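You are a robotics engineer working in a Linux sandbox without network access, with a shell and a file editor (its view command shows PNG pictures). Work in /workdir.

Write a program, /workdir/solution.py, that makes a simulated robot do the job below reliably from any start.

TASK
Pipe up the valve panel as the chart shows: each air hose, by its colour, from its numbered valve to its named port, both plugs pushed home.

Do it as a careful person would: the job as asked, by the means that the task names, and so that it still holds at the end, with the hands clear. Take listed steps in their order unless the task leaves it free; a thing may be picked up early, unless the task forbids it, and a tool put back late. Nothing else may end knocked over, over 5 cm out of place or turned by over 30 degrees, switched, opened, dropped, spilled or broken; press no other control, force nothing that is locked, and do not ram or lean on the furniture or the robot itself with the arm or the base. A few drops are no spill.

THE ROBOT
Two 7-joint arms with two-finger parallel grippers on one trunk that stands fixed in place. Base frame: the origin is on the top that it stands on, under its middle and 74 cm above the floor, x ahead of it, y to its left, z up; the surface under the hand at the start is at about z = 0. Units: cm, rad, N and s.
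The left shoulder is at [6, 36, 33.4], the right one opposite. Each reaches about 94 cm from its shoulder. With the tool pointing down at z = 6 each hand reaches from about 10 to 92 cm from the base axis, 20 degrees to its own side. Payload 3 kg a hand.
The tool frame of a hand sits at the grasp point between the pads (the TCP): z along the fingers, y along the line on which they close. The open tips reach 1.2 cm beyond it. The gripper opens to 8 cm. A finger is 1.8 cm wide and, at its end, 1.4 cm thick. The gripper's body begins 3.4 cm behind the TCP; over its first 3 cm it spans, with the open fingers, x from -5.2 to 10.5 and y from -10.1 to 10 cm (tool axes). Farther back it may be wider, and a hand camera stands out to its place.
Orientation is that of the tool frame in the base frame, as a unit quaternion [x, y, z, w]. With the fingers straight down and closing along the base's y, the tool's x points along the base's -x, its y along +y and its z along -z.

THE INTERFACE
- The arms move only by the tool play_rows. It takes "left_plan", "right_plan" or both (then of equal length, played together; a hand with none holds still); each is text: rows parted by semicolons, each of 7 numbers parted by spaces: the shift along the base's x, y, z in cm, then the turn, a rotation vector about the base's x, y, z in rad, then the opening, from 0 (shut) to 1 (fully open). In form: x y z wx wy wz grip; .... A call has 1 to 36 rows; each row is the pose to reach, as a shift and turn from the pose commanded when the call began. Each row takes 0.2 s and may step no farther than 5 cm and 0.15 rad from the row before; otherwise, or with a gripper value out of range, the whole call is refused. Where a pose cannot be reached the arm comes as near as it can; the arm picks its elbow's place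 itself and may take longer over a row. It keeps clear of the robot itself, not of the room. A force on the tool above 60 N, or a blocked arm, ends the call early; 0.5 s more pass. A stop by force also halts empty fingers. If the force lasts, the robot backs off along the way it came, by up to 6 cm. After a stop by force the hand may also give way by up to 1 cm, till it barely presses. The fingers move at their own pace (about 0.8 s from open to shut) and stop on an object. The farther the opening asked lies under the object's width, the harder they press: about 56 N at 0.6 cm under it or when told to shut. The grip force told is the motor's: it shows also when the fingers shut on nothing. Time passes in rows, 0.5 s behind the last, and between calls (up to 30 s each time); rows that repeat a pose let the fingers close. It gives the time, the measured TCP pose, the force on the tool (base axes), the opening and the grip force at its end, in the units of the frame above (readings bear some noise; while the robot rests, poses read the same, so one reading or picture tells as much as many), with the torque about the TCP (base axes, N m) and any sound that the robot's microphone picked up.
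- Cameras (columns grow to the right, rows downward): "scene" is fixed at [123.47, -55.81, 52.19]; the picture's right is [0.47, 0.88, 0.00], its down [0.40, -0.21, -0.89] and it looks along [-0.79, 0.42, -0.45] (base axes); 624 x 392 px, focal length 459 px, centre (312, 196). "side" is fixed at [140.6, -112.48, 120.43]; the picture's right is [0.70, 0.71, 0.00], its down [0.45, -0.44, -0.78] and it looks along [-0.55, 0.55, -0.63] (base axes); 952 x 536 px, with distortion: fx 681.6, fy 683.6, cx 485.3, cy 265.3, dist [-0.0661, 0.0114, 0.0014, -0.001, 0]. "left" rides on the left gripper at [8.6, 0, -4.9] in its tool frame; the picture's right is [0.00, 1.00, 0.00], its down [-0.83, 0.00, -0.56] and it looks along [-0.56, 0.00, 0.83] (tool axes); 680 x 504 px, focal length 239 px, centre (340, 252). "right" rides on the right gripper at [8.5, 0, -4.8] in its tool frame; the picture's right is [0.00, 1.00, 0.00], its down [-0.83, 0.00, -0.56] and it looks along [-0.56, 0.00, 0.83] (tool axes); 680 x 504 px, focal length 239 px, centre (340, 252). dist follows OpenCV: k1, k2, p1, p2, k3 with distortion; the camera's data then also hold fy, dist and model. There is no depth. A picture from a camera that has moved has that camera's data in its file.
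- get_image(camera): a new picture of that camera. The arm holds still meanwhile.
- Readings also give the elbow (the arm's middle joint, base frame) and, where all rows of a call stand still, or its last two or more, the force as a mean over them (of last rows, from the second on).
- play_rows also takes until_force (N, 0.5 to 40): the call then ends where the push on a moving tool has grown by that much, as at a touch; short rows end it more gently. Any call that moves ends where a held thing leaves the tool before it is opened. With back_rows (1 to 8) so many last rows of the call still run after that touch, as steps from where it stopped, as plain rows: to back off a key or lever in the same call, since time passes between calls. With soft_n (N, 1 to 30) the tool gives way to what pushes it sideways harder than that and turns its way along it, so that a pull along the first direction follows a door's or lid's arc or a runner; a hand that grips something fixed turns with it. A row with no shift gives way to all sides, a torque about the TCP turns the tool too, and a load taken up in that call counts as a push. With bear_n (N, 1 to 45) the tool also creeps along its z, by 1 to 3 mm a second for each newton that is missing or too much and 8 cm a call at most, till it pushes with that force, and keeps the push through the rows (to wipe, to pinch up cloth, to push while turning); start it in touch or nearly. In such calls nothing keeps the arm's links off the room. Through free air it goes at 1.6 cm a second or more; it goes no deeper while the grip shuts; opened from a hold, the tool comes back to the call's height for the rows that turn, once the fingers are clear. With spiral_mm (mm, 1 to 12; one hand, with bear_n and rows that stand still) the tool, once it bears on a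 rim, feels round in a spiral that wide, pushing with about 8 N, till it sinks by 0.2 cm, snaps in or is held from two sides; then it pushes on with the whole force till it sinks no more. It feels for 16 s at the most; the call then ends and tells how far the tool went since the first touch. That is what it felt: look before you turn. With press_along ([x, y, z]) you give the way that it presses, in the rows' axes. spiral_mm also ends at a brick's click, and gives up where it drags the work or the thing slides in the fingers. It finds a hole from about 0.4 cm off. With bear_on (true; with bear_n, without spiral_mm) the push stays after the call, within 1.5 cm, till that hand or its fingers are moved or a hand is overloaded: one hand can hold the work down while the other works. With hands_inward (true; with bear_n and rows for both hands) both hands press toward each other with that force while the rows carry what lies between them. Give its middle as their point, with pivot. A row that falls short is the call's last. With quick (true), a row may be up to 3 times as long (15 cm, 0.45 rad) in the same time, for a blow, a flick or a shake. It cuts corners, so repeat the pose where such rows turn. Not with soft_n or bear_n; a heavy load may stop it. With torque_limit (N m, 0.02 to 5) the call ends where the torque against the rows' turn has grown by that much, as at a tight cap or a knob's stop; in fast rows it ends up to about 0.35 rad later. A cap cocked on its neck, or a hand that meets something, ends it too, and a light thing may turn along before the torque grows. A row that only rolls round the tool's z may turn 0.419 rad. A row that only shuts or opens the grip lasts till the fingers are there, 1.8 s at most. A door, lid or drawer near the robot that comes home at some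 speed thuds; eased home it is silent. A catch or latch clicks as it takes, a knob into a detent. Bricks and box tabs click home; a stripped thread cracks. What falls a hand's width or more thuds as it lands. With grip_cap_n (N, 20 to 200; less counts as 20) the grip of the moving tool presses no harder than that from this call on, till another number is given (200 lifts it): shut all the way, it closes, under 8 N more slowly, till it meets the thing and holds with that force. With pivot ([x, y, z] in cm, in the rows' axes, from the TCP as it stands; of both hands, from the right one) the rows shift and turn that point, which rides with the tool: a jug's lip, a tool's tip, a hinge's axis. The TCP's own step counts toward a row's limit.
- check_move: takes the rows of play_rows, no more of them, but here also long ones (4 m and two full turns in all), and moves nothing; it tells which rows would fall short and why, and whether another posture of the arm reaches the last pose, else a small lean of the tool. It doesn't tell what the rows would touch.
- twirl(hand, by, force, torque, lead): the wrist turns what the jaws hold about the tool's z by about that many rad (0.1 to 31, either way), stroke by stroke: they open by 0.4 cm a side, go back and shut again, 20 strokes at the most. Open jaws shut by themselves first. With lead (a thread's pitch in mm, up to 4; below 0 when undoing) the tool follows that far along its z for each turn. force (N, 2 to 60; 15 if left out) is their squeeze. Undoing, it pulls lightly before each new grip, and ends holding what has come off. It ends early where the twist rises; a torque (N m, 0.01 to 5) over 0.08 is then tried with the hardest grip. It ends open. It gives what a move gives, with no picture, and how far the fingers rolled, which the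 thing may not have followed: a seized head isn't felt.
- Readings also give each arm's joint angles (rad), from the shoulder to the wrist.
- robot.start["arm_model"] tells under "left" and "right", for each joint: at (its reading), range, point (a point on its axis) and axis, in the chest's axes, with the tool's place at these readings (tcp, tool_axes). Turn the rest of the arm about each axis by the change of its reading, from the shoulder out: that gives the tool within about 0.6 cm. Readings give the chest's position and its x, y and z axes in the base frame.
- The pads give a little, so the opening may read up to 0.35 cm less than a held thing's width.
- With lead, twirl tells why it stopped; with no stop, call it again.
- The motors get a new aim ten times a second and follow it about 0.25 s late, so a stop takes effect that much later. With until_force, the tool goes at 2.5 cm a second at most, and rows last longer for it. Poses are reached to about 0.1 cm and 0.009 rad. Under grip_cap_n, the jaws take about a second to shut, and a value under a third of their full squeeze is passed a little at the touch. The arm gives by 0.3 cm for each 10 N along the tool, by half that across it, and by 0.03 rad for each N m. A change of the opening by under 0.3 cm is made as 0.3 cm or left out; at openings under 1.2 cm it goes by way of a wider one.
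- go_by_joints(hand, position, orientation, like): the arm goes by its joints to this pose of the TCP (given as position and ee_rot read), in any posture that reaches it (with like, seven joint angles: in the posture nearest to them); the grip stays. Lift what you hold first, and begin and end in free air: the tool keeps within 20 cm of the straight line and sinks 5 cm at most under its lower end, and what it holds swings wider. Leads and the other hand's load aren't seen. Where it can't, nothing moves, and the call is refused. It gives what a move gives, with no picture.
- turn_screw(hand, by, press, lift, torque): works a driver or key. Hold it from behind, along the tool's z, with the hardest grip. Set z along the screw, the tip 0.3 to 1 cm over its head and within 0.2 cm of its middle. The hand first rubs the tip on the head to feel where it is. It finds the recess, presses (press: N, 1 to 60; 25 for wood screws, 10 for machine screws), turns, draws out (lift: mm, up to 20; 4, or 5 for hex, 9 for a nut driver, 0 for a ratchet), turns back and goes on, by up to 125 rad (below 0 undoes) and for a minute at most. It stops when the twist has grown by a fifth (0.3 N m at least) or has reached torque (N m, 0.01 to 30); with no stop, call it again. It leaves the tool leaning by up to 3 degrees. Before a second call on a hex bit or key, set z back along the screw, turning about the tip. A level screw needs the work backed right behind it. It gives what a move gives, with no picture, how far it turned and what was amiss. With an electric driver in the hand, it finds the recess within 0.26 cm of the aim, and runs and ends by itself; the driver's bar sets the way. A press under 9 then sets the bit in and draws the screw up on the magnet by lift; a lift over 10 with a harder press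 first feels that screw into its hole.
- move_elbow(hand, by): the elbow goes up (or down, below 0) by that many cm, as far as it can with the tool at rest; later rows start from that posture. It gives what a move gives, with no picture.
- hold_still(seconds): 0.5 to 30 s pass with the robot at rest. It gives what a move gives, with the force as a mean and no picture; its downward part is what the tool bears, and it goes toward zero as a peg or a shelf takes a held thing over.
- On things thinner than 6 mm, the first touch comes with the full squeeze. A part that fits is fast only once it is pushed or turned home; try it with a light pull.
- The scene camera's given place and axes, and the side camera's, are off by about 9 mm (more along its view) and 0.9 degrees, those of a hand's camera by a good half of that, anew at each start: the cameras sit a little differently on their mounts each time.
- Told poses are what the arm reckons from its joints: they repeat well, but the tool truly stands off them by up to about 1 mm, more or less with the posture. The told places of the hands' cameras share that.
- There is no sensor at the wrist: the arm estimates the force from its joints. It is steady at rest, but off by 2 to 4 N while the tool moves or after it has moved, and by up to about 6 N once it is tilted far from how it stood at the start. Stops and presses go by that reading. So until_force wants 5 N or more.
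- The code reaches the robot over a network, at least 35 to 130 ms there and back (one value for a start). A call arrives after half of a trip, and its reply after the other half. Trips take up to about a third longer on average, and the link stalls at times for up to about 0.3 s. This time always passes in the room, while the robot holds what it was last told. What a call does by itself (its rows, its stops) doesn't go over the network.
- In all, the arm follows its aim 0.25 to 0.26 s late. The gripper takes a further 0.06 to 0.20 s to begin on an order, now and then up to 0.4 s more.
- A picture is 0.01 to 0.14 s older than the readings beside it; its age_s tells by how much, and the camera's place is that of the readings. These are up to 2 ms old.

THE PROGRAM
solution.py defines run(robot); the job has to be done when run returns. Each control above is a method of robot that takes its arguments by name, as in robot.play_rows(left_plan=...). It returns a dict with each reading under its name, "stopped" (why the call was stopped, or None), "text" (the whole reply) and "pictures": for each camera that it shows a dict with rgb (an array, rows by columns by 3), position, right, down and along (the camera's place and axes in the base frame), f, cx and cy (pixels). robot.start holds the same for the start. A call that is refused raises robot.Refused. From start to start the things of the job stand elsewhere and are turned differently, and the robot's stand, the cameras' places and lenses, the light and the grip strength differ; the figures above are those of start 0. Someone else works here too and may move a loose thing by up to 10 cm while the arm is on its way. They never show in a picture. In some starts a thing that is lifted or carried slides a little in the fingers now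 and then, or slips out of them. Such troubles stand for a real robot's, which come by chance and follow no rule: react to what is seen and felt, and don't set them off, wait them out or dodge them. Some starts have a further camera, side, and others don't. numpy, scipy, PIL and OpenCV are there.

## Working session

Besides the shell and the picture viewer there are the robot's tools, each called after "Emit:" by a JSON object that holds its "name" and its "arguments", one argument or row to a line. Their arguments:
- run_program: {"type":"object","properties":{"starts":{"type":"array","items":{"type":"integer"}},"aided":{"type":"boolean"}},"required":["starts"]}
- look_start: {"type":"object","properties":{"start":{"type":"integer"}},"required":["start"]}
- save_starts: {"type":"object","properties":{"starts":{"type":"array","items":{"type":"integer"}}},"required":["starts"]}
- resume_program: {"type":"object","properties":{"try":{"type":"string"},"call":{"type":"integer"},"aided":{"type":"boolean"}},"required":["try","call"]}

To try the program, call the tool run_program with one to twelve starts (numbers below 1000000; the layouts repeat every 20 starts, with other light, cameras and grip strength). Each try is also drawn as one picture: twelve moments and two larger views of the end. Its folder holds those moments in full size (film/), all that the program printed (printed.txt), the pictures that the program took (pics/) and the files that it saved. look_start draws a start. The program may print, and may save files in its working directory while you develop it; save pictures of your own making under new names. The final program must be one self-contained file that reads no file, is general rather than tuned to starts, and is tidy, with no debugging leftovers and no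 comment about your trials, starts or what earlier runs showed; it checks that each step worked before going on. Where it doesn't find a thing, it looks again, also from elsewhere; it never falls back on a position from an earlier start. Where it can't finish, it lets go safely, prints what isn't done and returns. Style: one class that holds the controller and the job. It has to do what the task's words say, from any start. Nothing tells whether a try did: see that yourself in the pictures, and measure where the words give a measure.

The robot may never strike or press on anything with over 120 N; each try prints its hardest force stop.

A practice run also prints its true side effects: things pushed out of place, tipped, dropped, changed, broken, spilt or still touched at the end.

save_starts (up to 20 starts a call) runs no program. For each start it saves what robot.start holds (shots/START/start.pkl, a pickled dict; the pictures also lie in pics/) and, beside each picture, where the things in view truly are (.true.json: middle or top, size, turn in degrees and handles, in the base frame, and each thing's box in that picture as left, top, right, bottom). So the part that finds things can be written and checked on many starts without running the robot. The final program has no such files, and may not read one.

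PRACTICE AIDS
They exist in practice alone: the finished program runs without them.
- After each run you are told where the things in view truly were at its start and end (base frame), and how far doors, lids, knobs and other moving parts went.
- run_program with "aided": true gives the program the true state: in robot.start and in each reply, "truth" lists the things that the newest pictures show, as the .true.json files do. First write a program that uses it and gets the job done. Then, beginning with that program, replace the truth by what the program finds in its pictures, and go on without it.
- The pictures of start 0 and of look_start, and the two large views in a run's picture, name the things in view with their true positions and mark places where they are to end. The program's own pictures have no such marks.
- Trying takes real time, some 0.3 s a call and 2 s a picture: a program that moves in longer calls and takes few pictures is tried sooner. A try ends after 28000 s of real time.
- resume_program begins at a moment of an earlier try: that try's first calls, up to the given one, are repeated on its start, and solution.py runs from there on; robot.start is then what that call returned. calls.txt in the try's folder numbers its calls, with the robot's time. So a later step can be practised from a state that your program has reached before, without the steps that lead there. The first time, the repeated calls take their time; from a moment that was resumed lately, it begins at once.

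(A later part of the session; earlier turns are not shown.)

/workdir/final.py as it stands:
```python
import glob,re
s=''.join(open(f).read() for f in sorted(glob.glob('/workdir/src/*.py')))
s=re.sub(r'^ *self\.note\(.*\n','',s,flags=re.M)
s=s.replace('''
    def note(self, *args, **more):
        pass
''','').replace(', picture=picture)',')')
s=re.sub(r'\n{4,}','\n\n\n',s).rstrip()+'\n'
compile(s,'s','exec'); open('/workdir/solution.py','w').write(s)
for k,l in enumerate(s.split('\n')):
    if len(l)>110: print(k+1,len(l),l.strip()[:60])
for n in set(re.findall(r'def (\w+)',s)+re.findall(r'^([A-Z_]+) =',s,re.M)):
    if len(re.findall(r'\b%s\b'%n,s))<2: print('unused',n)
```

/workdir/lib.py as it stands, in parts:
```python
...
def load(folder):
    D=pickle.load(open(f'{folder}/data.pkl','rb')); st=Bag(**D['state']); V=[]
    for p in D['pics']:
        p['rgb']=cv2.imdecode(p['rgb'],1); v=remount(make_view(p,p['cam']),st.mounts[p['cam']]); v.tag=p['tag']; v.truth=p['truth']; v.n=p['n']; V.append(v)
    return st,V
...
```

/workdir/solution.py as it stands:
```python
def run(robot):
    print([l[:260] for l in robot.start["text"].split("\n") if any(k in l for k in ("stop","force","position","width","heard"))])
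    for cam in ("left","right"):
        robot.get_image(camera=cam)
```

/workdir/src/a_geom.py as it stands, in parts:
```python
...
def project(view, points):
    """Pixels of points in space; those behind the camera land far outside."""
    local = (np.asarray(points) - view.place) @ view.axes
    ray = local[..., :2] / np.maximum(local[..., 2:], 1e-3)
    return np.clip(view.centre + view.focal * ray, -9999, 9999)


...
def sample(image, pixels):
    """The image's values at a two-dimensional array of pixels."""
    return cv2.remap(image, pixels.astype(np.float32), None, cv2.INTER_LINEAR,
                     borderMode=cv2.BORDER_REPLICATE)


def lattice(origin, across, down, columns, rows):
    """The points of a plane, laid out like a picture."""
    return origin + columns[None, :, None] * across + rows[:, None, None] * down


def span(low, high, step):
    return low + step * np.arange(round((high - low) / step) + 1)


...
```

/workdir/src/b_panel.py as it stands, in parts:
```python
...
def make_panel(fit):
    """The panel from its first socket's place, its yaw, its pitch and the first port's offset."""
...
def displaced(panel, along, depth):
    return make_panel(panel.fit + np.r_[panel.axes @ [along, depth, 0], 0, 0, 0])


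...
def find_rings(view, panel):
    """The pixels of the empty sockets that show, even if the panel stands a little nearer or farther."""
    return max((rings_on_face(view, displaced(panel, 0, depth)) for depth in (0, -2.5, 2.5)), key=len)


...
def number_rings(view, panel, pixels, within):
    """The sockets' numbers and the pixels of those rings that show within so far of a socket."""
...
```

```bash
cd /workdir && sed -n 400,750p src/e_job.py
```

```text
            self.note("cannot follow", why=(plan.hand, plug_route(self.panel, plug, end.socket, plan.grip).poses[1:]))
            plan = self.plan_plugging(plug, end.socket)
        return False

    def seat(self, hand, plug, socket, grip):
        """Picks up the plug under the hand and pushes it home, or else lays it back."""
        height = self.touch_down(hand, plug_route(self.panel, plug, socket, grip).pick)
        pick = self.pose(hand)
        held = height < plug.place[2] - self.panel.table + 0.3 and 1.2 < self.take_hold(hand, height) < 1.7
        self.note("touch", height, self.width(hand), hand=hand)
        if not held:
            return False
        plug.place[2] = max(plug.place[2] + height * (height < 0.25), self.panel.table + height + 0.25)
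        route = plug_route(self.panel, plug, socket, grip, pick)
        if self.carry(hand, route.carry) and self.insert(hand, *route.mouth):
            self.panel.seated.add(socket)
            self.note("seated")
            return True
        self.take_back(hand, route)
        return False

    def take_back(self, hand, route):
        """Lays what the hand still holds back the way it came."""
        place = self.pose(hand)[0]
        leg = np.argmin([rod_distance(place, start[0], end[0], 0)
                         for start, end in zip(route.carry, route.carry[1:])])
        if self.width(hand) > 0.2 and self.carry(hand, route.carry[leg::-1]):
            self.touch_down(hand, route.pick)

    def carry(self, hand, poses):
        """Carries a hose, feeling for it to go taut; tells whether it arrived in the grip."""
        return self.move(hand, poses, 2.0, until_force=18) and self.width(hand) > 0.2

    def press(self, hand, push, steps=STILL, **options):
        """Bears toward the panel with this force while the rows play."""
        self.play(hand, steps, press_along=self.panel.inward.tolist(), bear_n=push, **options)

    def depth(self, hand, mouth):
        """How far the TCP has gone in past its place with the plug at the socket's mouth."""
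        return (self.pose(hand)[0] - mouth) @ self.panel.inward

    def insert(self, hand, mouth, tool):
        """Feels the plug into its socket and pushes it home; tells whether it sits."""
        inward = self.panel.inward
        for lift in (0, -0.45, 0.45):
            if not self.move(hand, [(mouth + lift * UP - 0.6 * inward, tool)], 0.5) or self.width(hand) < 1.1:
                break
            rest = self.force(hand)
            self.press(hand, 12, spiral_mm=5)
            self.note("felt", lift, (self.pose(hand)[0] - mouth) @ self.panel.axes, hand=hand)
            felt = self.depth(hand, mouth)
            entered, askew = 0.3 < felt < STEM + 0.2, felt >= STEM + 0.2
            if (self.snapped() or entered) and self.push_home(hand, mouth, rest):
                return True
            if entered and self.depth(hand, mouth) > 0.7:
                return self.push_from_behind(hand, mouth, tool, rest)
            self.note("failed", hand=hand, shot=True)
            self.move(hand, [(self.pose(hand)[0] - (self.depth(hand, mouth) + 1) * inward, tool)], 0.4)
            if askew:
                break
        return False

    def push_from_behind(self, hand, mouth, tool, rest):
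        """Grips the hose behind a plug that is half in and pushes on the plug's back."""
        inward = self.panel.inward
        behind = np.r_[mouth[:2], self.panel.origin[2]] - 1.8 * inward
        self.set_fingers(hand, 2.5)
        self.note("opened", hand=hand)
        self.move(hand, [(mouth + 0.5 * inward, tool), (behind, tool)], 0.6)
        self.note("behind", hand=hand, shot=True)
        if self.set_fingers(hand, 0) > 0.2 and self.push_home(hand, mouth - inward, rest):
            return True
        self.note("failed", hand=hand, shot=True)
        self.move(hand, [(behind - 1.5 * inward, tool)], 0.4)
        return False

    def snapped(self):
        return any(line.startswith("heard") and "snap" in line for line in self.reply["text"].split("\n"))

    def push_home(self, hand, mouth, rest):
        """Pushes and rocks the plug, giving way to side forces, till it snaps in; tells if it did.

        The snap comes a little before the plug's stop, so a firmer push follows it.
        """
        inward, aside, given = self.panel.inward, np.zeros(3), np.zeros(6)
        parts, home = np.minimum(np.arange(1, 8) / 4, 1)[:, None], self.snapped()
        for push, pitch, yaw in PUSHES:
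            rock = self.panel.axes @ [pitch, 0, yaw] - given[3:]
            step = np.r_[aside + np.cross(inward, rock) * (GRIP_BACK + PLUG_TIP - STEM / 3), rock]
            self.press(hand, push, parts * step)
            given += step
            home, force = home or self.snapped(), self.force(hand) - rest
            self.note("push", f"{push}/{pitch}/{yaw}", force @ self.panel.axes, home, hand=hand)
            if home or self.width(hand) < 0.2 or self.depth(hand, mouth) > STEM:
                break
            aside = 0.03 * (force - (force @ inward) * inward)
        if home:
            self.firm_push = max(self.firm_push, min(push + 6, 45))
            self.press(hand, self.firm_push)
            self.note("firm", self.firm_push, self.depth(hand, mouth), (self.force(hand) - rest) @ self.panel.axes, hand=hand)
        self.press(hand, 3, parts * -given)
        return home or self.snapped()

    def push_again(self, socket):
        """Pushes a seated plug to its stop once more, since a tug on its hose may have eased it out."""
        place = self.panel.sockets[socket] - (PLUG_TIP - STEM + 0.2) * self.panel.inward
        plug = Bag(place=place, heading=self.panel.heading, pitch=0.0)
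        plan = self.plan_plugging(plug, socket)
        self.note("AGAIN", socket, plan and (plan.hand, plan.grip, plan.cost))
        if plan and self.go(plan.hand, plan.posture):
            hand, pick = plan.hand, plug_route(self.panel, plug, socket, plan.grip).pick
            self.opening[hand] = NARROW
            if self.move(hand, [raised(pick, 2), pick], until_force=10) and self.set_fingers(hand, 0) > 1.2:
                self.note("gripped", self.width(hand), self.force(hand) @ self.panel.axes)
                self.press(hand, self.firm_push)
                self.note("pressed", self.force(hand) @ self.panel.axes)
                self.press(hand, 3)
                self.note("went", self.depth(hand, pick[0]))
            self.let_go(hand)

    # ------------------------------------------------------------ laying a plug free

    def missed(self, colour, place):
        """How often it has come to nothing to grip this hose at about this place."""
        return sum(np.linalg.norm(place - spot) < 2 for spot in self.misses[colour])

    def holds(self, end, back):
        """Ways to take hold of a hose so far behind its plug, the most promising first."""
        place, heading, holds = end.plug.place - 0.4 * level(end.plug.heading), end.plug.heading, []
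        if back:
            place, heading = end.line[back], bearing(end.line[back - 2] - end.line[back + 2])
        for skew in (0, 0.4, -0.4) + ((0.8, -0.8, 1.15, -1.15) if back else ()):
            stand = straddle(self.table, end.colour, place, heading + skew)
            for lean, ahead in product((0, 0.35, -0.35, 0.75, -0.75), (True, False)):
                pose = standing(self.panel, stand.place, tool_axes(heading + skew, lean, ahead))
                cost = 0.12 * back + abs(skew) + abs(lean) + stand.cost + 6 * self.missed(end.colour, place)
                if min(hand_gap(self.panel, *pose), fingers_gap(self.panel, *pose, stand.opening)) > 0.6:
                    holds.append(Bag(back=back, place=place, heading=heading, skew=skew, pose=pose,
                                     opening=stand.opening, cost=cost))
        return sorted(holds, key=lambda hold: hold.cost)

    def awkwardness(self, colour, lines):
        """How badly the plug at the head of each line would lie for being picked up."""
        panel, places, ahead = self.panel, lines[:, 0], unit(lines[:, 0] - lines[:, 3])

        def around(lengthwise, crosswise):
            return np.array([places + a * ahead + b * np.cross(UP, ahead)
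                             for a, b in product(lengthwise, crosswise)])

        gaps = room_distance(panel, around([-2], [0, -9, -5, 5, 9]) + 4 * UP)
        along, depth, _ = ((places - panel.origin) @ panel.axes).T
        cramped = np.min([np.linalg.norm((places - arm.shoulder)[:, :2], axis=1)
                          for arm in self.arms.values()], axis=0)
        crowds = [read_map(self.table, self.table.others[colour], around(*spans)).mean(0)
                  for spans in ((span(-3, 1.5, 0.75), span(-2.8, 2.8, 0.4)),
                                (span(-5, 3, 1), span(-4.5, 4.5, 0.5)))]
        return np.maximum([1.0 * (4.5 - gaps.min(0)), 0.7 * (10 - gaps[0]), 0.5 * (29 - cramped),
                           0.5 * (places[:, 0] - 72), 0.3 * (23 - places[:, 0]),
                           0.5 * (abs(places[:, 1]) - 55), 0.6 * (abs(along - 30) - 41),
                           0.2 * (depth + 12), 16 * crowds[0], 10 * crowds[1]], 0).sum(0)

    def lay_downs(self, end, back):
        """A spread of steps and swings for a hose held so far back, the most promising first."""
        line, held = end.line, max(back, 1)
        far, way, swings = np.array(list(product((4, 7, 10, 14, 19, 25), np.arange(16) * np.pi / 8,
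                                                 span(-1.5, 1.5, 0.5)))).T
        ahead = unit(line[held - 1] - line[held + 2])
        steps = np.outer(far * np.cos(way), ahead) + np.outer(far * np.sin(way), np.cross(UP, ahead))
        lines = dragged(line, held, steps, swings)
        pushed = [np.maximum((lines[:, tip] - line[tip]) @ unit(line[tip] - line[near]), 0)
                  for tip, near in ((0, 3), (-1, -4))]
        penned = ramp(room_distance(self.panel, lines[:, ::3]), 8, 4)
        outlying = abs((lines - on_table(self.panel, 30, 0)) @ self.panel.axes[:, :2]) - [48, 31]
        costs = (self.awkwardness(end.colour, lines) + 0.05 * far + 1.2 * abs(swings)
                 + 2 * ramp(back, 12, 30) * pushed[0] + 0.15 * pushed[1]
                 + 0.6 * np.cumprod(penned, 1).sum(1) + 0.25 * penned.sum(1) + outlying.max((1, 2), initial=0)
                 + self.setbacks[end.socket] * self.random.random(len(far)))
        for other in self.ends:
            if other.colour != end.colour:
                costs += 1.5 * (np.linalg.norm(lines - other.plug.place, axis=-1).min(1) < 2.5)
        if end.anchor is None:
            costs += 0.5 * self.awkwardness(end.colour, lines[:, ::-1])
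        else:
            leash = max(min(len(line), HOSE_LENGTH) - back - 9, np.linalg.norm(line[held] - end.anchor))
            costs[np.linalg.norm(lines[:, held] - end.anchor, axis=1) > leash] = np.inf
        options = []
        while len(options) < 12 and np.isfinite(costs.min()):
            best = costs.argmin()
            plugs = [Bag(place=way[0], heading=bearing(way[0] - way[3]), pitch=0.0)
                     for way in (0.8 * lines[best] + 0.2 * line, lines[best])]
            options.append(Bag(step=steps[best], swing=swings[best], cost=costs[best], plugs=plugs))
            costs[np.linalg.norm(steps - steps[best], axis=1) + 6 * abs(swings - swings[best]) < 7] = np.inf
        return options

    def plan_shift(self, end):
        """An arm, a hold and a step that lay this end's plug ready to be taken; or None."""
        choices, plans = [], []
        for back in (0, 5, 7, 9, 12, 15, 19, 23, 28, 34, 41, 49, 57)[int(end.plug.doubt > 0.5):]:
            if back > len(end.line) - (6 if end.anchor is None else 16):
                break
            reachable = (hold for hold in self.holds(end, back)
                         if any(self.plan(hand, [hovering(hold.pose), hold.pose]) for hand in self.hands))
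            holds = list(islice(reachable, 4))
            choices += [(holds, option) for option in self.lay_downs(end, back)] if holds else []
        for holds, option in sorted(choices, key=lambda choice: choice[0][0].cost + choice[1].cost):
            for hold in holds:
                plan = cheapest(self.plan(hand, shift_route(hold, option).poses) for hand in self.hands)
                if plan:
                    plan.hold, plan.option = hold, option
                    ready = all(self.plan_plugging(plug, end.socket) for plug in option.plugs)
                    plan.cost = hold.cost + option.cost + 8 * (not ready)
                    plans.append(plan)
                    break
            if len(plans) > 20 or plans and cheapest(plans).cost < holds[0].cost + option.cost + 1:
                break
        return cheapest(plans)

    def shift(self, end, plan):
        """Takes a hose by its plug or farther along and lays it elsewhere; tells if it did."""
        hand, hold = plan.hand, plan.hold
        if not self.go(hand, plan.posture):
            return False
        table = self.close_look(hand, hold.place, 0.35 if hold.back else PLUG_RADIUS)
        place = centre_on_hose(table, end.colour, hold.place, hold.heading)
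        self.note("close", None if place is None else place - hold.place, table=table, colour=end.colour)
        if place is None:
            return False
        stand = straddle(table, end.colour, place, hold.heading + hold.skew, min(hold.opening + 0.6, OPEN))
        hold.pose = standing(self.panel, stand.place, hold.pose[1])
        route = shift_route(hold, plan.option)
        self.note("stand", stand.opening, stand.cost)
        cramped = fingers_gap(self.panel, *hold.pose, stand.opening) < 0.1
        if cramped or not self.can_follow(hand, route.poses[1:]):
            self.note("cannot follow", why=(hand, route.poses[1:]))
            return False
        self.opening[hand] = stand.opening
        height = self.touch_down(hand, route.pick)
        held = height < 1.3 and 0.2 < self.grope(hand, height) < (1.6 if hold.back else 2.3)
        self.note("touch", height, self.width(hand))
        if held and self.carry(hand, route.carry):
            self.touch_down(hand, route.lay_down)
            roomy = fingers_gap(self.panel, *self.pose(hand), OPEN) > 0.5
            self.let_go(hand, OPEN if roomy else 3.5)
            return True
        if held:
            self.take_back(hand, route)
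        self.let_go(hand)
        return False

    def grope(self, hand, height):
        """Shuts the fingers, and again higher up as long as they find nothing; gives their width."""
        opening = self.opening[hand]
        self.take_hold(hand, height)
        for _ in range(2):
            if self.width(hand) > 0.2:
                break
            self.note("higher")
            self.set_fingers(hand, max(opening, NARROW))
            self.move(hand, [raised(self.pose(hand), 1.7)])
            self.set_fingers(hand, 0)
        return self.width(hand)

    # ------------------------------------------------------------ the whole

    def urgency(self, end):
        """Plugs in front of the sockets come first, before finished hoses hang over them."""
        along, depth, _ = (end.plug.place - self.panel.origin) @ self.panel.axes
        distance = max(-depth, 0) + np.clip(2 * (abs(along - 30) - 32), 0, 22)
        stretch = np.linspace(end.line[:-1], end.line[1:], 4, endpoint=False)[:, :22]
        covered = read_map(self.table, self.table.others[end.colour], stretch) > 0.7
        return (distance + 14 * (end.anchor is not None and distance > 14) + min(covered.sum(), 8)
                + 4 * hemmed_in(self.table, end.plug) + 15 * (end.plug.doubt > 0.35)
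                + 4 * self.setbacks[end.socket])

    def work_on(self, end):
        """Plugs an end in or lays it ready for that; tells whether there was a way to try."""
        setbacks = self.setbacks[end.socket]
        recognised = end.plug.doubt < 0.45 + 0.3 * min(setbacks, 1)
        direct = recognised and self.plan_plugging(end.plug, end.socket)
        detour = (not direct or self.missed(end.colour, end.plug.place)) and self.plan_shift(end)
        if detour and detour.cost > 20 + 12 * setbacks:
            detour = None
        self.note("WORK", end.colour, end.socket, ((end.plug.place - self.panel.origin) @ self.panel.axes)[:2], wrap(end.plug.heading - self.panel.heading), end.plug.doubt, len(end.line), not (direct and detour), direct and (direct.hand, direct.grip, direct.cost), end=end)
        if detour:
            self.note("shift", (detour.hand, detour.hold.back, detour.hold.skew, detour.hold.pose[1][2, 0], detour.cost, (detour.option.step @ self.panel.axes)[:2], detour.option.swing))
            done, place = self.shift(end, detour), detour.hold.place
        else:
            done, place = direct and self.plug_in(end, direct), end.plug.place
        self.setbacks[end.socket] += 0.25 if done else 1
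        if done:
            del self.misses[end.colour][:-1]
        elif direct or detour:
            self.misses[end.colour].append(place)
        return bool(direct or detour)

    def inspect(self):
        """Looks along the sockets and takes those that show empty off the seated ones."""
        for sockets in np.split(np.arange(2 * ROWS), 2):
            along = (self.panel.sockets[sockets].mean(0) - self.panel.origin) @ self.panel.along
            view = self.look_at(self.panel.sockets[sockets], on_table(self.panel, along, 15, 25))
            if view:
                empty, _ = number_rings(view, self.panel, find_rings(view, self.panel), 0.8)
                self.panel.seated -= set(empty) & set(sockets)
            self.note("INSPECT", bool(view), len(self.panel.seated))

    def pipe_up(self):
        """Works on one loose end after another till all plugs have snapped in and still sit."""
        self.find_panel()
        self.study_chart()
        spot = 0
        for _ in range(ROUNDS):
            self.ends = sorted(self.survey(SURVEY_SPOTS[spot % len(SURVEY_SPOTS)]), key=self.urgency)
            spot = 0 if any(self.work_on(end) for end in self.ends) else spot + 1
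            if len(self.panel.seated) == 2 * ROWS:
                for socket in range(2 * ROWS):
                    self.push_again(socket)
                self.inspect()
            if len(self.panel.seated) == 2 * ROWS:
                return
            if spot > 2 * len(SURVEY_SPOTS):
                break
        raise RuntimeError("found no way to finish")

    def unfinished(self):
        """Names the plugs that are not home."""
        if not self.chart:
            return "all hoses"
        return ", ".join(f"the {colour} hose at its {side}" for colour, sockets in self.chart.items()
                         for side, socket in zip(("valve", "port"), sockets)
                         if socket not in self.panel.seated)

    def do_job(self):
        """Does the job, or else lets go and tells what is left."""
        try:
            self.pipe_up()
        except (RuntimeError, self.robot.Refused) as trouble:
            for hand in HANDS:
                if self.opening[hand] == 0:
                    with suppress(self.robot.Refused):
                        self.let_go(hand)
            print(f"Not plugged in: {self.unfinished()} ({trouble}).")

    def note(self, *args, **more):
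        pass



def run(robot):
    PanelPiper(robot).do_job()
```

```bash
cd /workdir && cat lib.py dev/log.py dev/full.py; cat tmp/w2.py; ls runs | tail -50
```

```text
import glob,pickle,sys,time,json
for _f in sorted(glob.glob('/workdir/src/*.py')): exec(compile(open(_f).read(),_f,'exec'))
np.set_printoptions(precision=3,suppress=True,linewidth=170)
def start(i): return pickle.load(open(f'/workdir/shots/{i}/start.pkl','rb'))
def tile(ims,nc,out='tmp/a.png'):
    ims=list(ims); H=max(i.shape[0] for i in ims); W=max(i.shape[1] for i in ims)
    ims=[np.pad(i if i.ndim==3 else np.dstack([i]*3),((0,H-i.shape[0]+2),(0,W-i.shape[1]+2),(0,0))) for i in ims]
    while len(ims)%nc: ims.append(ims[0]*0)
    cv2.imwrite(out,np.vstack([np.hstack(ims[k:k+nc]) for k in range(0,len(ims),nc)])[...,::-1])
def label(im,t,at=(2,12),c=(255,255,0)):
    im=np.ascontiguousarray(im); cv2.putText(im,str(t),at,0,.45,(0,0,0),3); cv2.putText(im,str(t),at,0,.45,c,1); return im
def load(folder):
    D=pickle.load(open(f'{folder}/data.pkl','rb')); st=Bag(**D['state']); V=[]
    for p in D['pics']:
        p['rgb']=cv2.imdecode(p['rgb'],1); v=remount(make_view(p,p['cam']),st.mounts[p['cam']]); v.tag=p['tag']; v.truth=p['truth']; v.n=p['n']; V.append(v)
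    return st,V
def folder(i): return sorted(glob.glob(f'/workdir/runs/00[789]_start{i}'))[-1]
COL=dict(red=(255,0,0),orange=(255,140,0),yellow=(255,255,0),green=(0,200,0),blue=(40,110,255),white=(255,255,255),black=(200,0,200))
def paint(T):
    return np.clip(sum(l[...,None]*np.array(COL[c]) for c,l in T.layers.items()),0,255).astype(np.uint8)
def px(T,p): return np.round((np.asarray(p)-T.corner)@T.axes).astype(np.int32)
def job(i,f=None):
    st,V=load(f or folder(i)); j=PanelPiper(Bag(start=start(i%20))); j.panel=make_panel(st.panel.fit); j.mounts=st.mounts; j.hands=['right','left']
    j.chart={'blue':(0,9),'red':(1,7),'yellow':(2,8),'green':(3,11),'black':(4,10),'white':(5,13),'orange':(6,12)}
    return j,V
wrap=lambda a:(a+np.pi)%(2*np.pi)-np.pi
def picviews(d,upto=10**9,lo=1):
    V=[]
    for f in sorted(glob.glob(d+'/pics/*.png'),key=lambda f:int(f.split('/')[-1].split('_')[0])):
        n,cam=f.split('/')[-1][:-4].split('_')
        if not lo<=int(n)<=upto or cam not in HANDS: continue
        p=json.load(open(f[:-4]+'.json')); p['rgb']=cv2.imread(f)[...,::-1]; v=make_view(p,cam); v.n=int(n); V.append(v)
    return V
def rebuild(d):
    """panel and mounts of an unlogged run from its pictures; returns job and the views after calibration"""
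    V=picviews(d,110); i=int(d.split('start')[-1]); j=PanelPiper(Bag(start=start(i%20)))
    k=next(k for k in range(2,99) if V[k].place[2]>=28)
    j.tour_sockets=lambda h:(v for v in V[2:k] if v.camera==h and len(find_rings(v,j.panel))>=3)
    j.ok=j.calibrate(guess_panel(V[:2]))
    j.chart={'blue':(0,9),'red':(1,7),'yellow':(2,8),'green':(3,11),'black':(4,10),'white':(5,13),'orange':(6,12)}
    return j,[remount(v,j.mounts[v.camera]) for v in V[k:]]

import pickle, time, traceback
np.set_printoptions(precision=2, suppress=True, linewidth=200)
class Spy:
    """dev: logs calls to log.txt and keeps pictures"""
    def __init__(s, robot):
        s.r=robot; s.start=robot.start; s.Refused=robot.Refused; s.lines=[]; s.n=0; s.t=0; s.pics=[]; s.job=None; s.truth=robot.start.get('truth')
    def log(s,*a): s.lines.append(' '.join(str(x) for x in a))
    def __getattr__(s,name):
        def call(**kw):
            s.n+=1
            if s.t>CAP and name=='get_image': raise TimeoutError
            h=kw.get('hand') or kw.get('camera') or ('left' if 'left_plan' in kw else 'right')
            opts={k:v for k,v in kw.items() if k not in('left_plan','right_plan','hand','orientation','position','like','press_along')}
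            try: r=getattr(s.r,name)(**kw)
            except s.Refused as e:
                s.log(s.n,name,h,'REFUSED',str(e)[:300],np.array(kw.get('like',0))); raise
            s.truth=r.get('truth',s.truth)
            if name=='get_image':
                p=dict(r['pictures'][h]); p['cam']=h; p['n']=s.n; p['truth']=s.truth; p['tag']=traceback.extract_stack()[-3].name+'/'+traceback.extract_stack()[-4].name
                p['rgb']=cv2.imencode('.png',p['rgb'])[1]; s.pics.append(p); s.log(s.n,'pic',len(s.pics)-1,h,p['tag'])
            elif h+'_position' in r:
                q=np.array(r[h+'_joint angles']); s.t=r['t']
                heard=[l for l in r['text'].split('\n') if l.startswith('heard')]
                s.log(s.n,r['t'],name[:4],h[0],r[h+'_position'],'F',r[h+'_contact_force'],'w',r[h+'_grip_width'],'q',q,('dq %.2f'%abs(q-kw['like']).max()) if 'like' in kw else '',opts or '',heard or '',(r['stopped'] or '')[:150])
            return r
        return call
    def save(s):
        open('log.txt','w').write('\n'.join(s.lines)+'\n')
        j=s.job
        state={k:v for k,v in vars(j).items() if k not in('robot','reply','sightings')}
        pickle.dump(dict(pics=s.pics,state=state),open('data.pkl','wb'))
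def fmt(x):
    if isinstance(x,(float,np.floating)): return '%.2f'%x
    if isinstance(x,(tuple,list)): return '('+' '.join(fmt(y) for y in x)+')'
    return str(x)
def _note(self,*a,**k):
    spy=self.robot; out=[fmt(x) for x in a]
    if 'colour' in k: spy.colour=k['colour']
    if 'plug' in k: spy.colour=k['plug'].colour
    tr=[x for x in (spy.truth or []) if x['name']==str(vars(spy).get('colour'))+' hose plug']
    if 'hand' in k and tr:
        p,R=self.pose(k['hand']); x=min(tr,key=lambda x:np.linalg.norm(x['centre']-p)); h=bearing(R[:,2]); d=x['centre']-p
        out+=['inhand',fmt((d@level(h),d@level(h+np.pi/2),d[2])),'tilt',str(x.get('tilt'))]
    if 'plug' in k and tr:
        p=k['plug']; x=min(tr,key=lambda x:np.linalg.norm(x['centre']-p.place)); d=p.place-x['centre']; out+=['err',fmt((d@level(p.heading),d@level(p.heading+np.pi/2),d[2])),'tilt',str(x.get('tilt'))]
    if 'end' in k or 'table' in k:
        T=k.get('table') or self.table; im=T.picture.copy(); px=lambda p:np.round((np.asarray(p)-T.corner)@T.axes).astype(np.int32)
        p=k['end'].plug if 'end' in k else k.get('plug')
        if 'end' in k: cv2.polylines(im,[px(k['end'].line)],False,(255,0,255))
        if p: cv2.polylines(im,[px(patch(p.place,p.heading,np.array([-2.2,2.2]),np.array([-1.2,1.2])).reshape(4,3)[[0,1,3,2]])],True,(0,255,255))
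        cv2.imwrite('%s_%03d.jpg'%('s' if 'end' in k else 'c',spy.n),im[...,::-1])
    if 'why' in k:
        h,poses=k['why']; poses=[self.pose(h),*poses]; g=[hand_gap(self.panel,*p) for p in poses]; w='gap%d'%np.argmin(g) if min(g)<.1 else 'fingers'; q=self.posture(h)[None]; S=between(poses,5.,.25)
        for n,p in enumerate(S if min(g)>=.1 else []):
            q,there=reach(self.arms[h],q,*p,6); r=joint_room(self.arms[h],q)[0]; c=self.clearance(h,q)[0]
            if not(there[0] and r>.01 and c>-.3): w='%d/%d:%s'%(n,len(S),'ik' if not there[0] else 'joint' if r<=.01 else 'clear%.1f'%c); break
        out.append(w)
    if k.get('shot'):
        for cam in (k['hand'],'side' if 'side' in spy.start['pictures'] else 'scene'):
            spy.n+=1; cv2.imwrite('%s_%03d.jpg'%('h' if cam==k['hand'] else 'o',spy.n),spy.r.get_image(camera=cam)['pictures'][cam]['rgb'][...,::-1])
    if a[0]=='WORK': out.append('t%d'%spy.t)
    spy.log('#' if a[0].isupper() else '#   ',spy.n,*out)
PanelPiper.note=_note

_carry=PanelPiper.carry
def _c(self,hand,poses):
    a=_carry(self,hand,poses); self.note("carried",a,self.width(hand),hand=hand,shot=not a); return a
PanelPiper.carry=_c
wrap=lambda a:(a+np.pi)%(2*np.pi)-np.pi
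CAP=3800
def run(robot):
    spy=Spy(robot); j=spy.job=PanelPiper(spy); t=time.process_time()
    try:
        j.do_job()
    except TimeoutError: pass
    finally:
        print('seated',len(j.panel.seated),'rounds',sum('WORK' in l for l in spy.lines),'cpu',round(time.process_time()-t)); spy.save()
# calibration regression on saved views, with added mount errors and bad guesses
exec(open('lib.py').read())
cv2.setNumThreads(1)
trials=int(sys.argv[1])
for d in sys.argv[2:]:
    V=picviews(d,125); i=int(d.split('start')[-1]); g=guess_panel(V[:2]); W=[]
    for v in V[2:]:
        if v.place[2]>=28: break
        W.append(v)
    rng=np.random.default_rng(i); ref=None; out=[]
    for t in range(trials):
        j=PanelPiper(Bag(start=start(i%20))); t0=time.process_time(); N=[]; j.note=lambda *a:N.append(a)
        err={h:rng.normal(size=6)*[.7,.7,1.,.01,.01,.01]*(t>0) for h in HANDS}
        rough=make_panel(g.fit+(t>0)*np.r_[g.axes@(rng.normal(size=3)*[1.3,1.0,.3]),rng.normal()*.01,0,0])
        WW=[remount(remount(v,ref[1][v.camera]),err[v.camera]) if t else v for v in W]
        j.tour_sockets=lambda h:(v for v in WW if v.camera==h and len(find_rings(v,j.panel))>=3)
        ok=j.calibrate(rough)
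        if not t: ref=(j.panel,j.mounts); out.append('r%d'%sum(len(v.rings) for v in j.socket_views))
        e=abs(j.panel.sockets-ref[0].sockets).max(); w=max([abs(n[5][:3]-ref[0].origin).max() for n in N],default=-1)
        out.append('%s e%.1f w%.0f s%s %.0fs'%('ok' if ok else 'FAIL',e,w,N[-1][3] if N else '-',time.process_time()-t0))
    print(i,*out,sep='|',flush=True)
021_start200
021_start201
021_start202
021_start203
021_start204
021_start205
021_start206
021_start207
021_start208
021_start209
021_start210
021_start211
022_start113
022_start206
022_start207
022_start208
022_start210
022_start212
022_start214
022_start215
022_start216
022_start217
022_start218
022_start219
023_start210
024_start210
024_start219
024_start220
024_start221
024_start222
024_start223
024_start224
024_start225
024_start229
024_start231
025_start120
025_start121
025_start122
025_start123
025_start124
025_start125
025_start126
025_start127
025_start128
025_start129
026_start129
027_start129
028_start129
029_start129
030_start129
```

```bash
cd /workdir && export OMP_NUM_THREADS=1 && python3 final.py && cat > tmp/w6.py <<'E'
exec(open('lib.py').read())
for d in sys.argv[1:]:
    st,V=load(d); P=make_panel(st.panel.fit); out=[]
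    for v in V:
        if 'inspect' in v.tag:
            r=find_rings(v,P); n,_=number_rings(v,P,r,.8)
            sc=[]
            for dep in (0,-2.5,2.5):
                Q=displaced(P,0,dep)
                points = lattice(Q.origin, Q.along, UP, span(-9, 69, 0.05), span(-6.5, 6.5, 0.05))
                face = sample(v.rgb, project(v, points)).astype(np.float32)
                sc.append(cv2.matchTemplate(face, RING_PATTERN, cv2.TM_CCOEFF_NORMED).max())
            out.append('%d%s %.2f'%(len(r),list(n),max(sc)))
    print(d[5:],*out,sep=' | ')
E
python3 tmp/w6.py runs/024_* runs/022_*
```

```text
unused __init__
024_start210 | 0[] 0.70 | 0[] 0.52
024_start219 | 0[] 0.68 | 0[] 0.58
024_start220 | 0[] 0.69 | 0[] 0.57
024_start221 | 0[] 0.62 | 0[] 0.52
024_start222 | 0[] 0.68 | 0[] 0.57
024_start223 | 0[] 0.70 | 0[] 0.56
024_start224 | 0[] 0.69 | 0[] 0.58
024_start225 | 0[] 0.66 | 0[] 0.57
024_start229 | 0[] 0.71 | 0[] 0.54
024_start231 | 0[] 0.68 | 0[] 0.58
022_start113 | 0[] 0.61 | 0[] 0.47
022_start206 | 0[] 0.66 | 0[] 0.57
022_start207 | 0[] 0.68 | 0[] 0.56
022_start208 | 0[] 0.67 | 0[] 0.49
022_start210 | 0[] 0.64 | 1[np.int64(11)] 0.90 | 0[] 0.68 | 0[] 0.55
022_start212 | 0[] 0.67 | 0[] 0.55
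022_start214 | 0[] 0.71 | 0[] 0.50
022_start215 | 0[] 0.67 | 0[] 0.56
022_start216 | 0[] 0.68 | 0[] 0.59
022_start217 | 0[] 0.59 | 0[] 0.46
022_start218 | 0[] 0.69 | 0[] 0.44
022_start219 | 0[] 0.67 | 0[] 0.56
```

```bash
cd /workdir && python3 final.py && cp solution.py tmp/final_v7.py && rm -rf tmp/src_v7 && cp -r src tmp/src_v7 && tail -20 solution.py
```

```text
unused __init__
        if not self.chart:
            return "all hoses"
        return ", ".join(f"the {colour} hose at its {side}" for colour, sockets in self.chart.items()
                         for side, socket in zip(("valve", "port"), sockets)
                         if socket not in self.panel.seated)

    def do_job(self):
        """Does the job, or else lets go and tells what is left."""
        try:
            self.pipe_up()
        except (RuntimeError, self.robot.Refused) as trouble:
            for hand in HANDS:
                if self.opening[hand] == 0:
                    with suppress(self.robot.Refused):
                        self.let_go(hand)
            print(f"Not plugged in: {self.unfinished()} ({trouble}).")


def run(robot):
    PanelPiper(robot).do_job()
```

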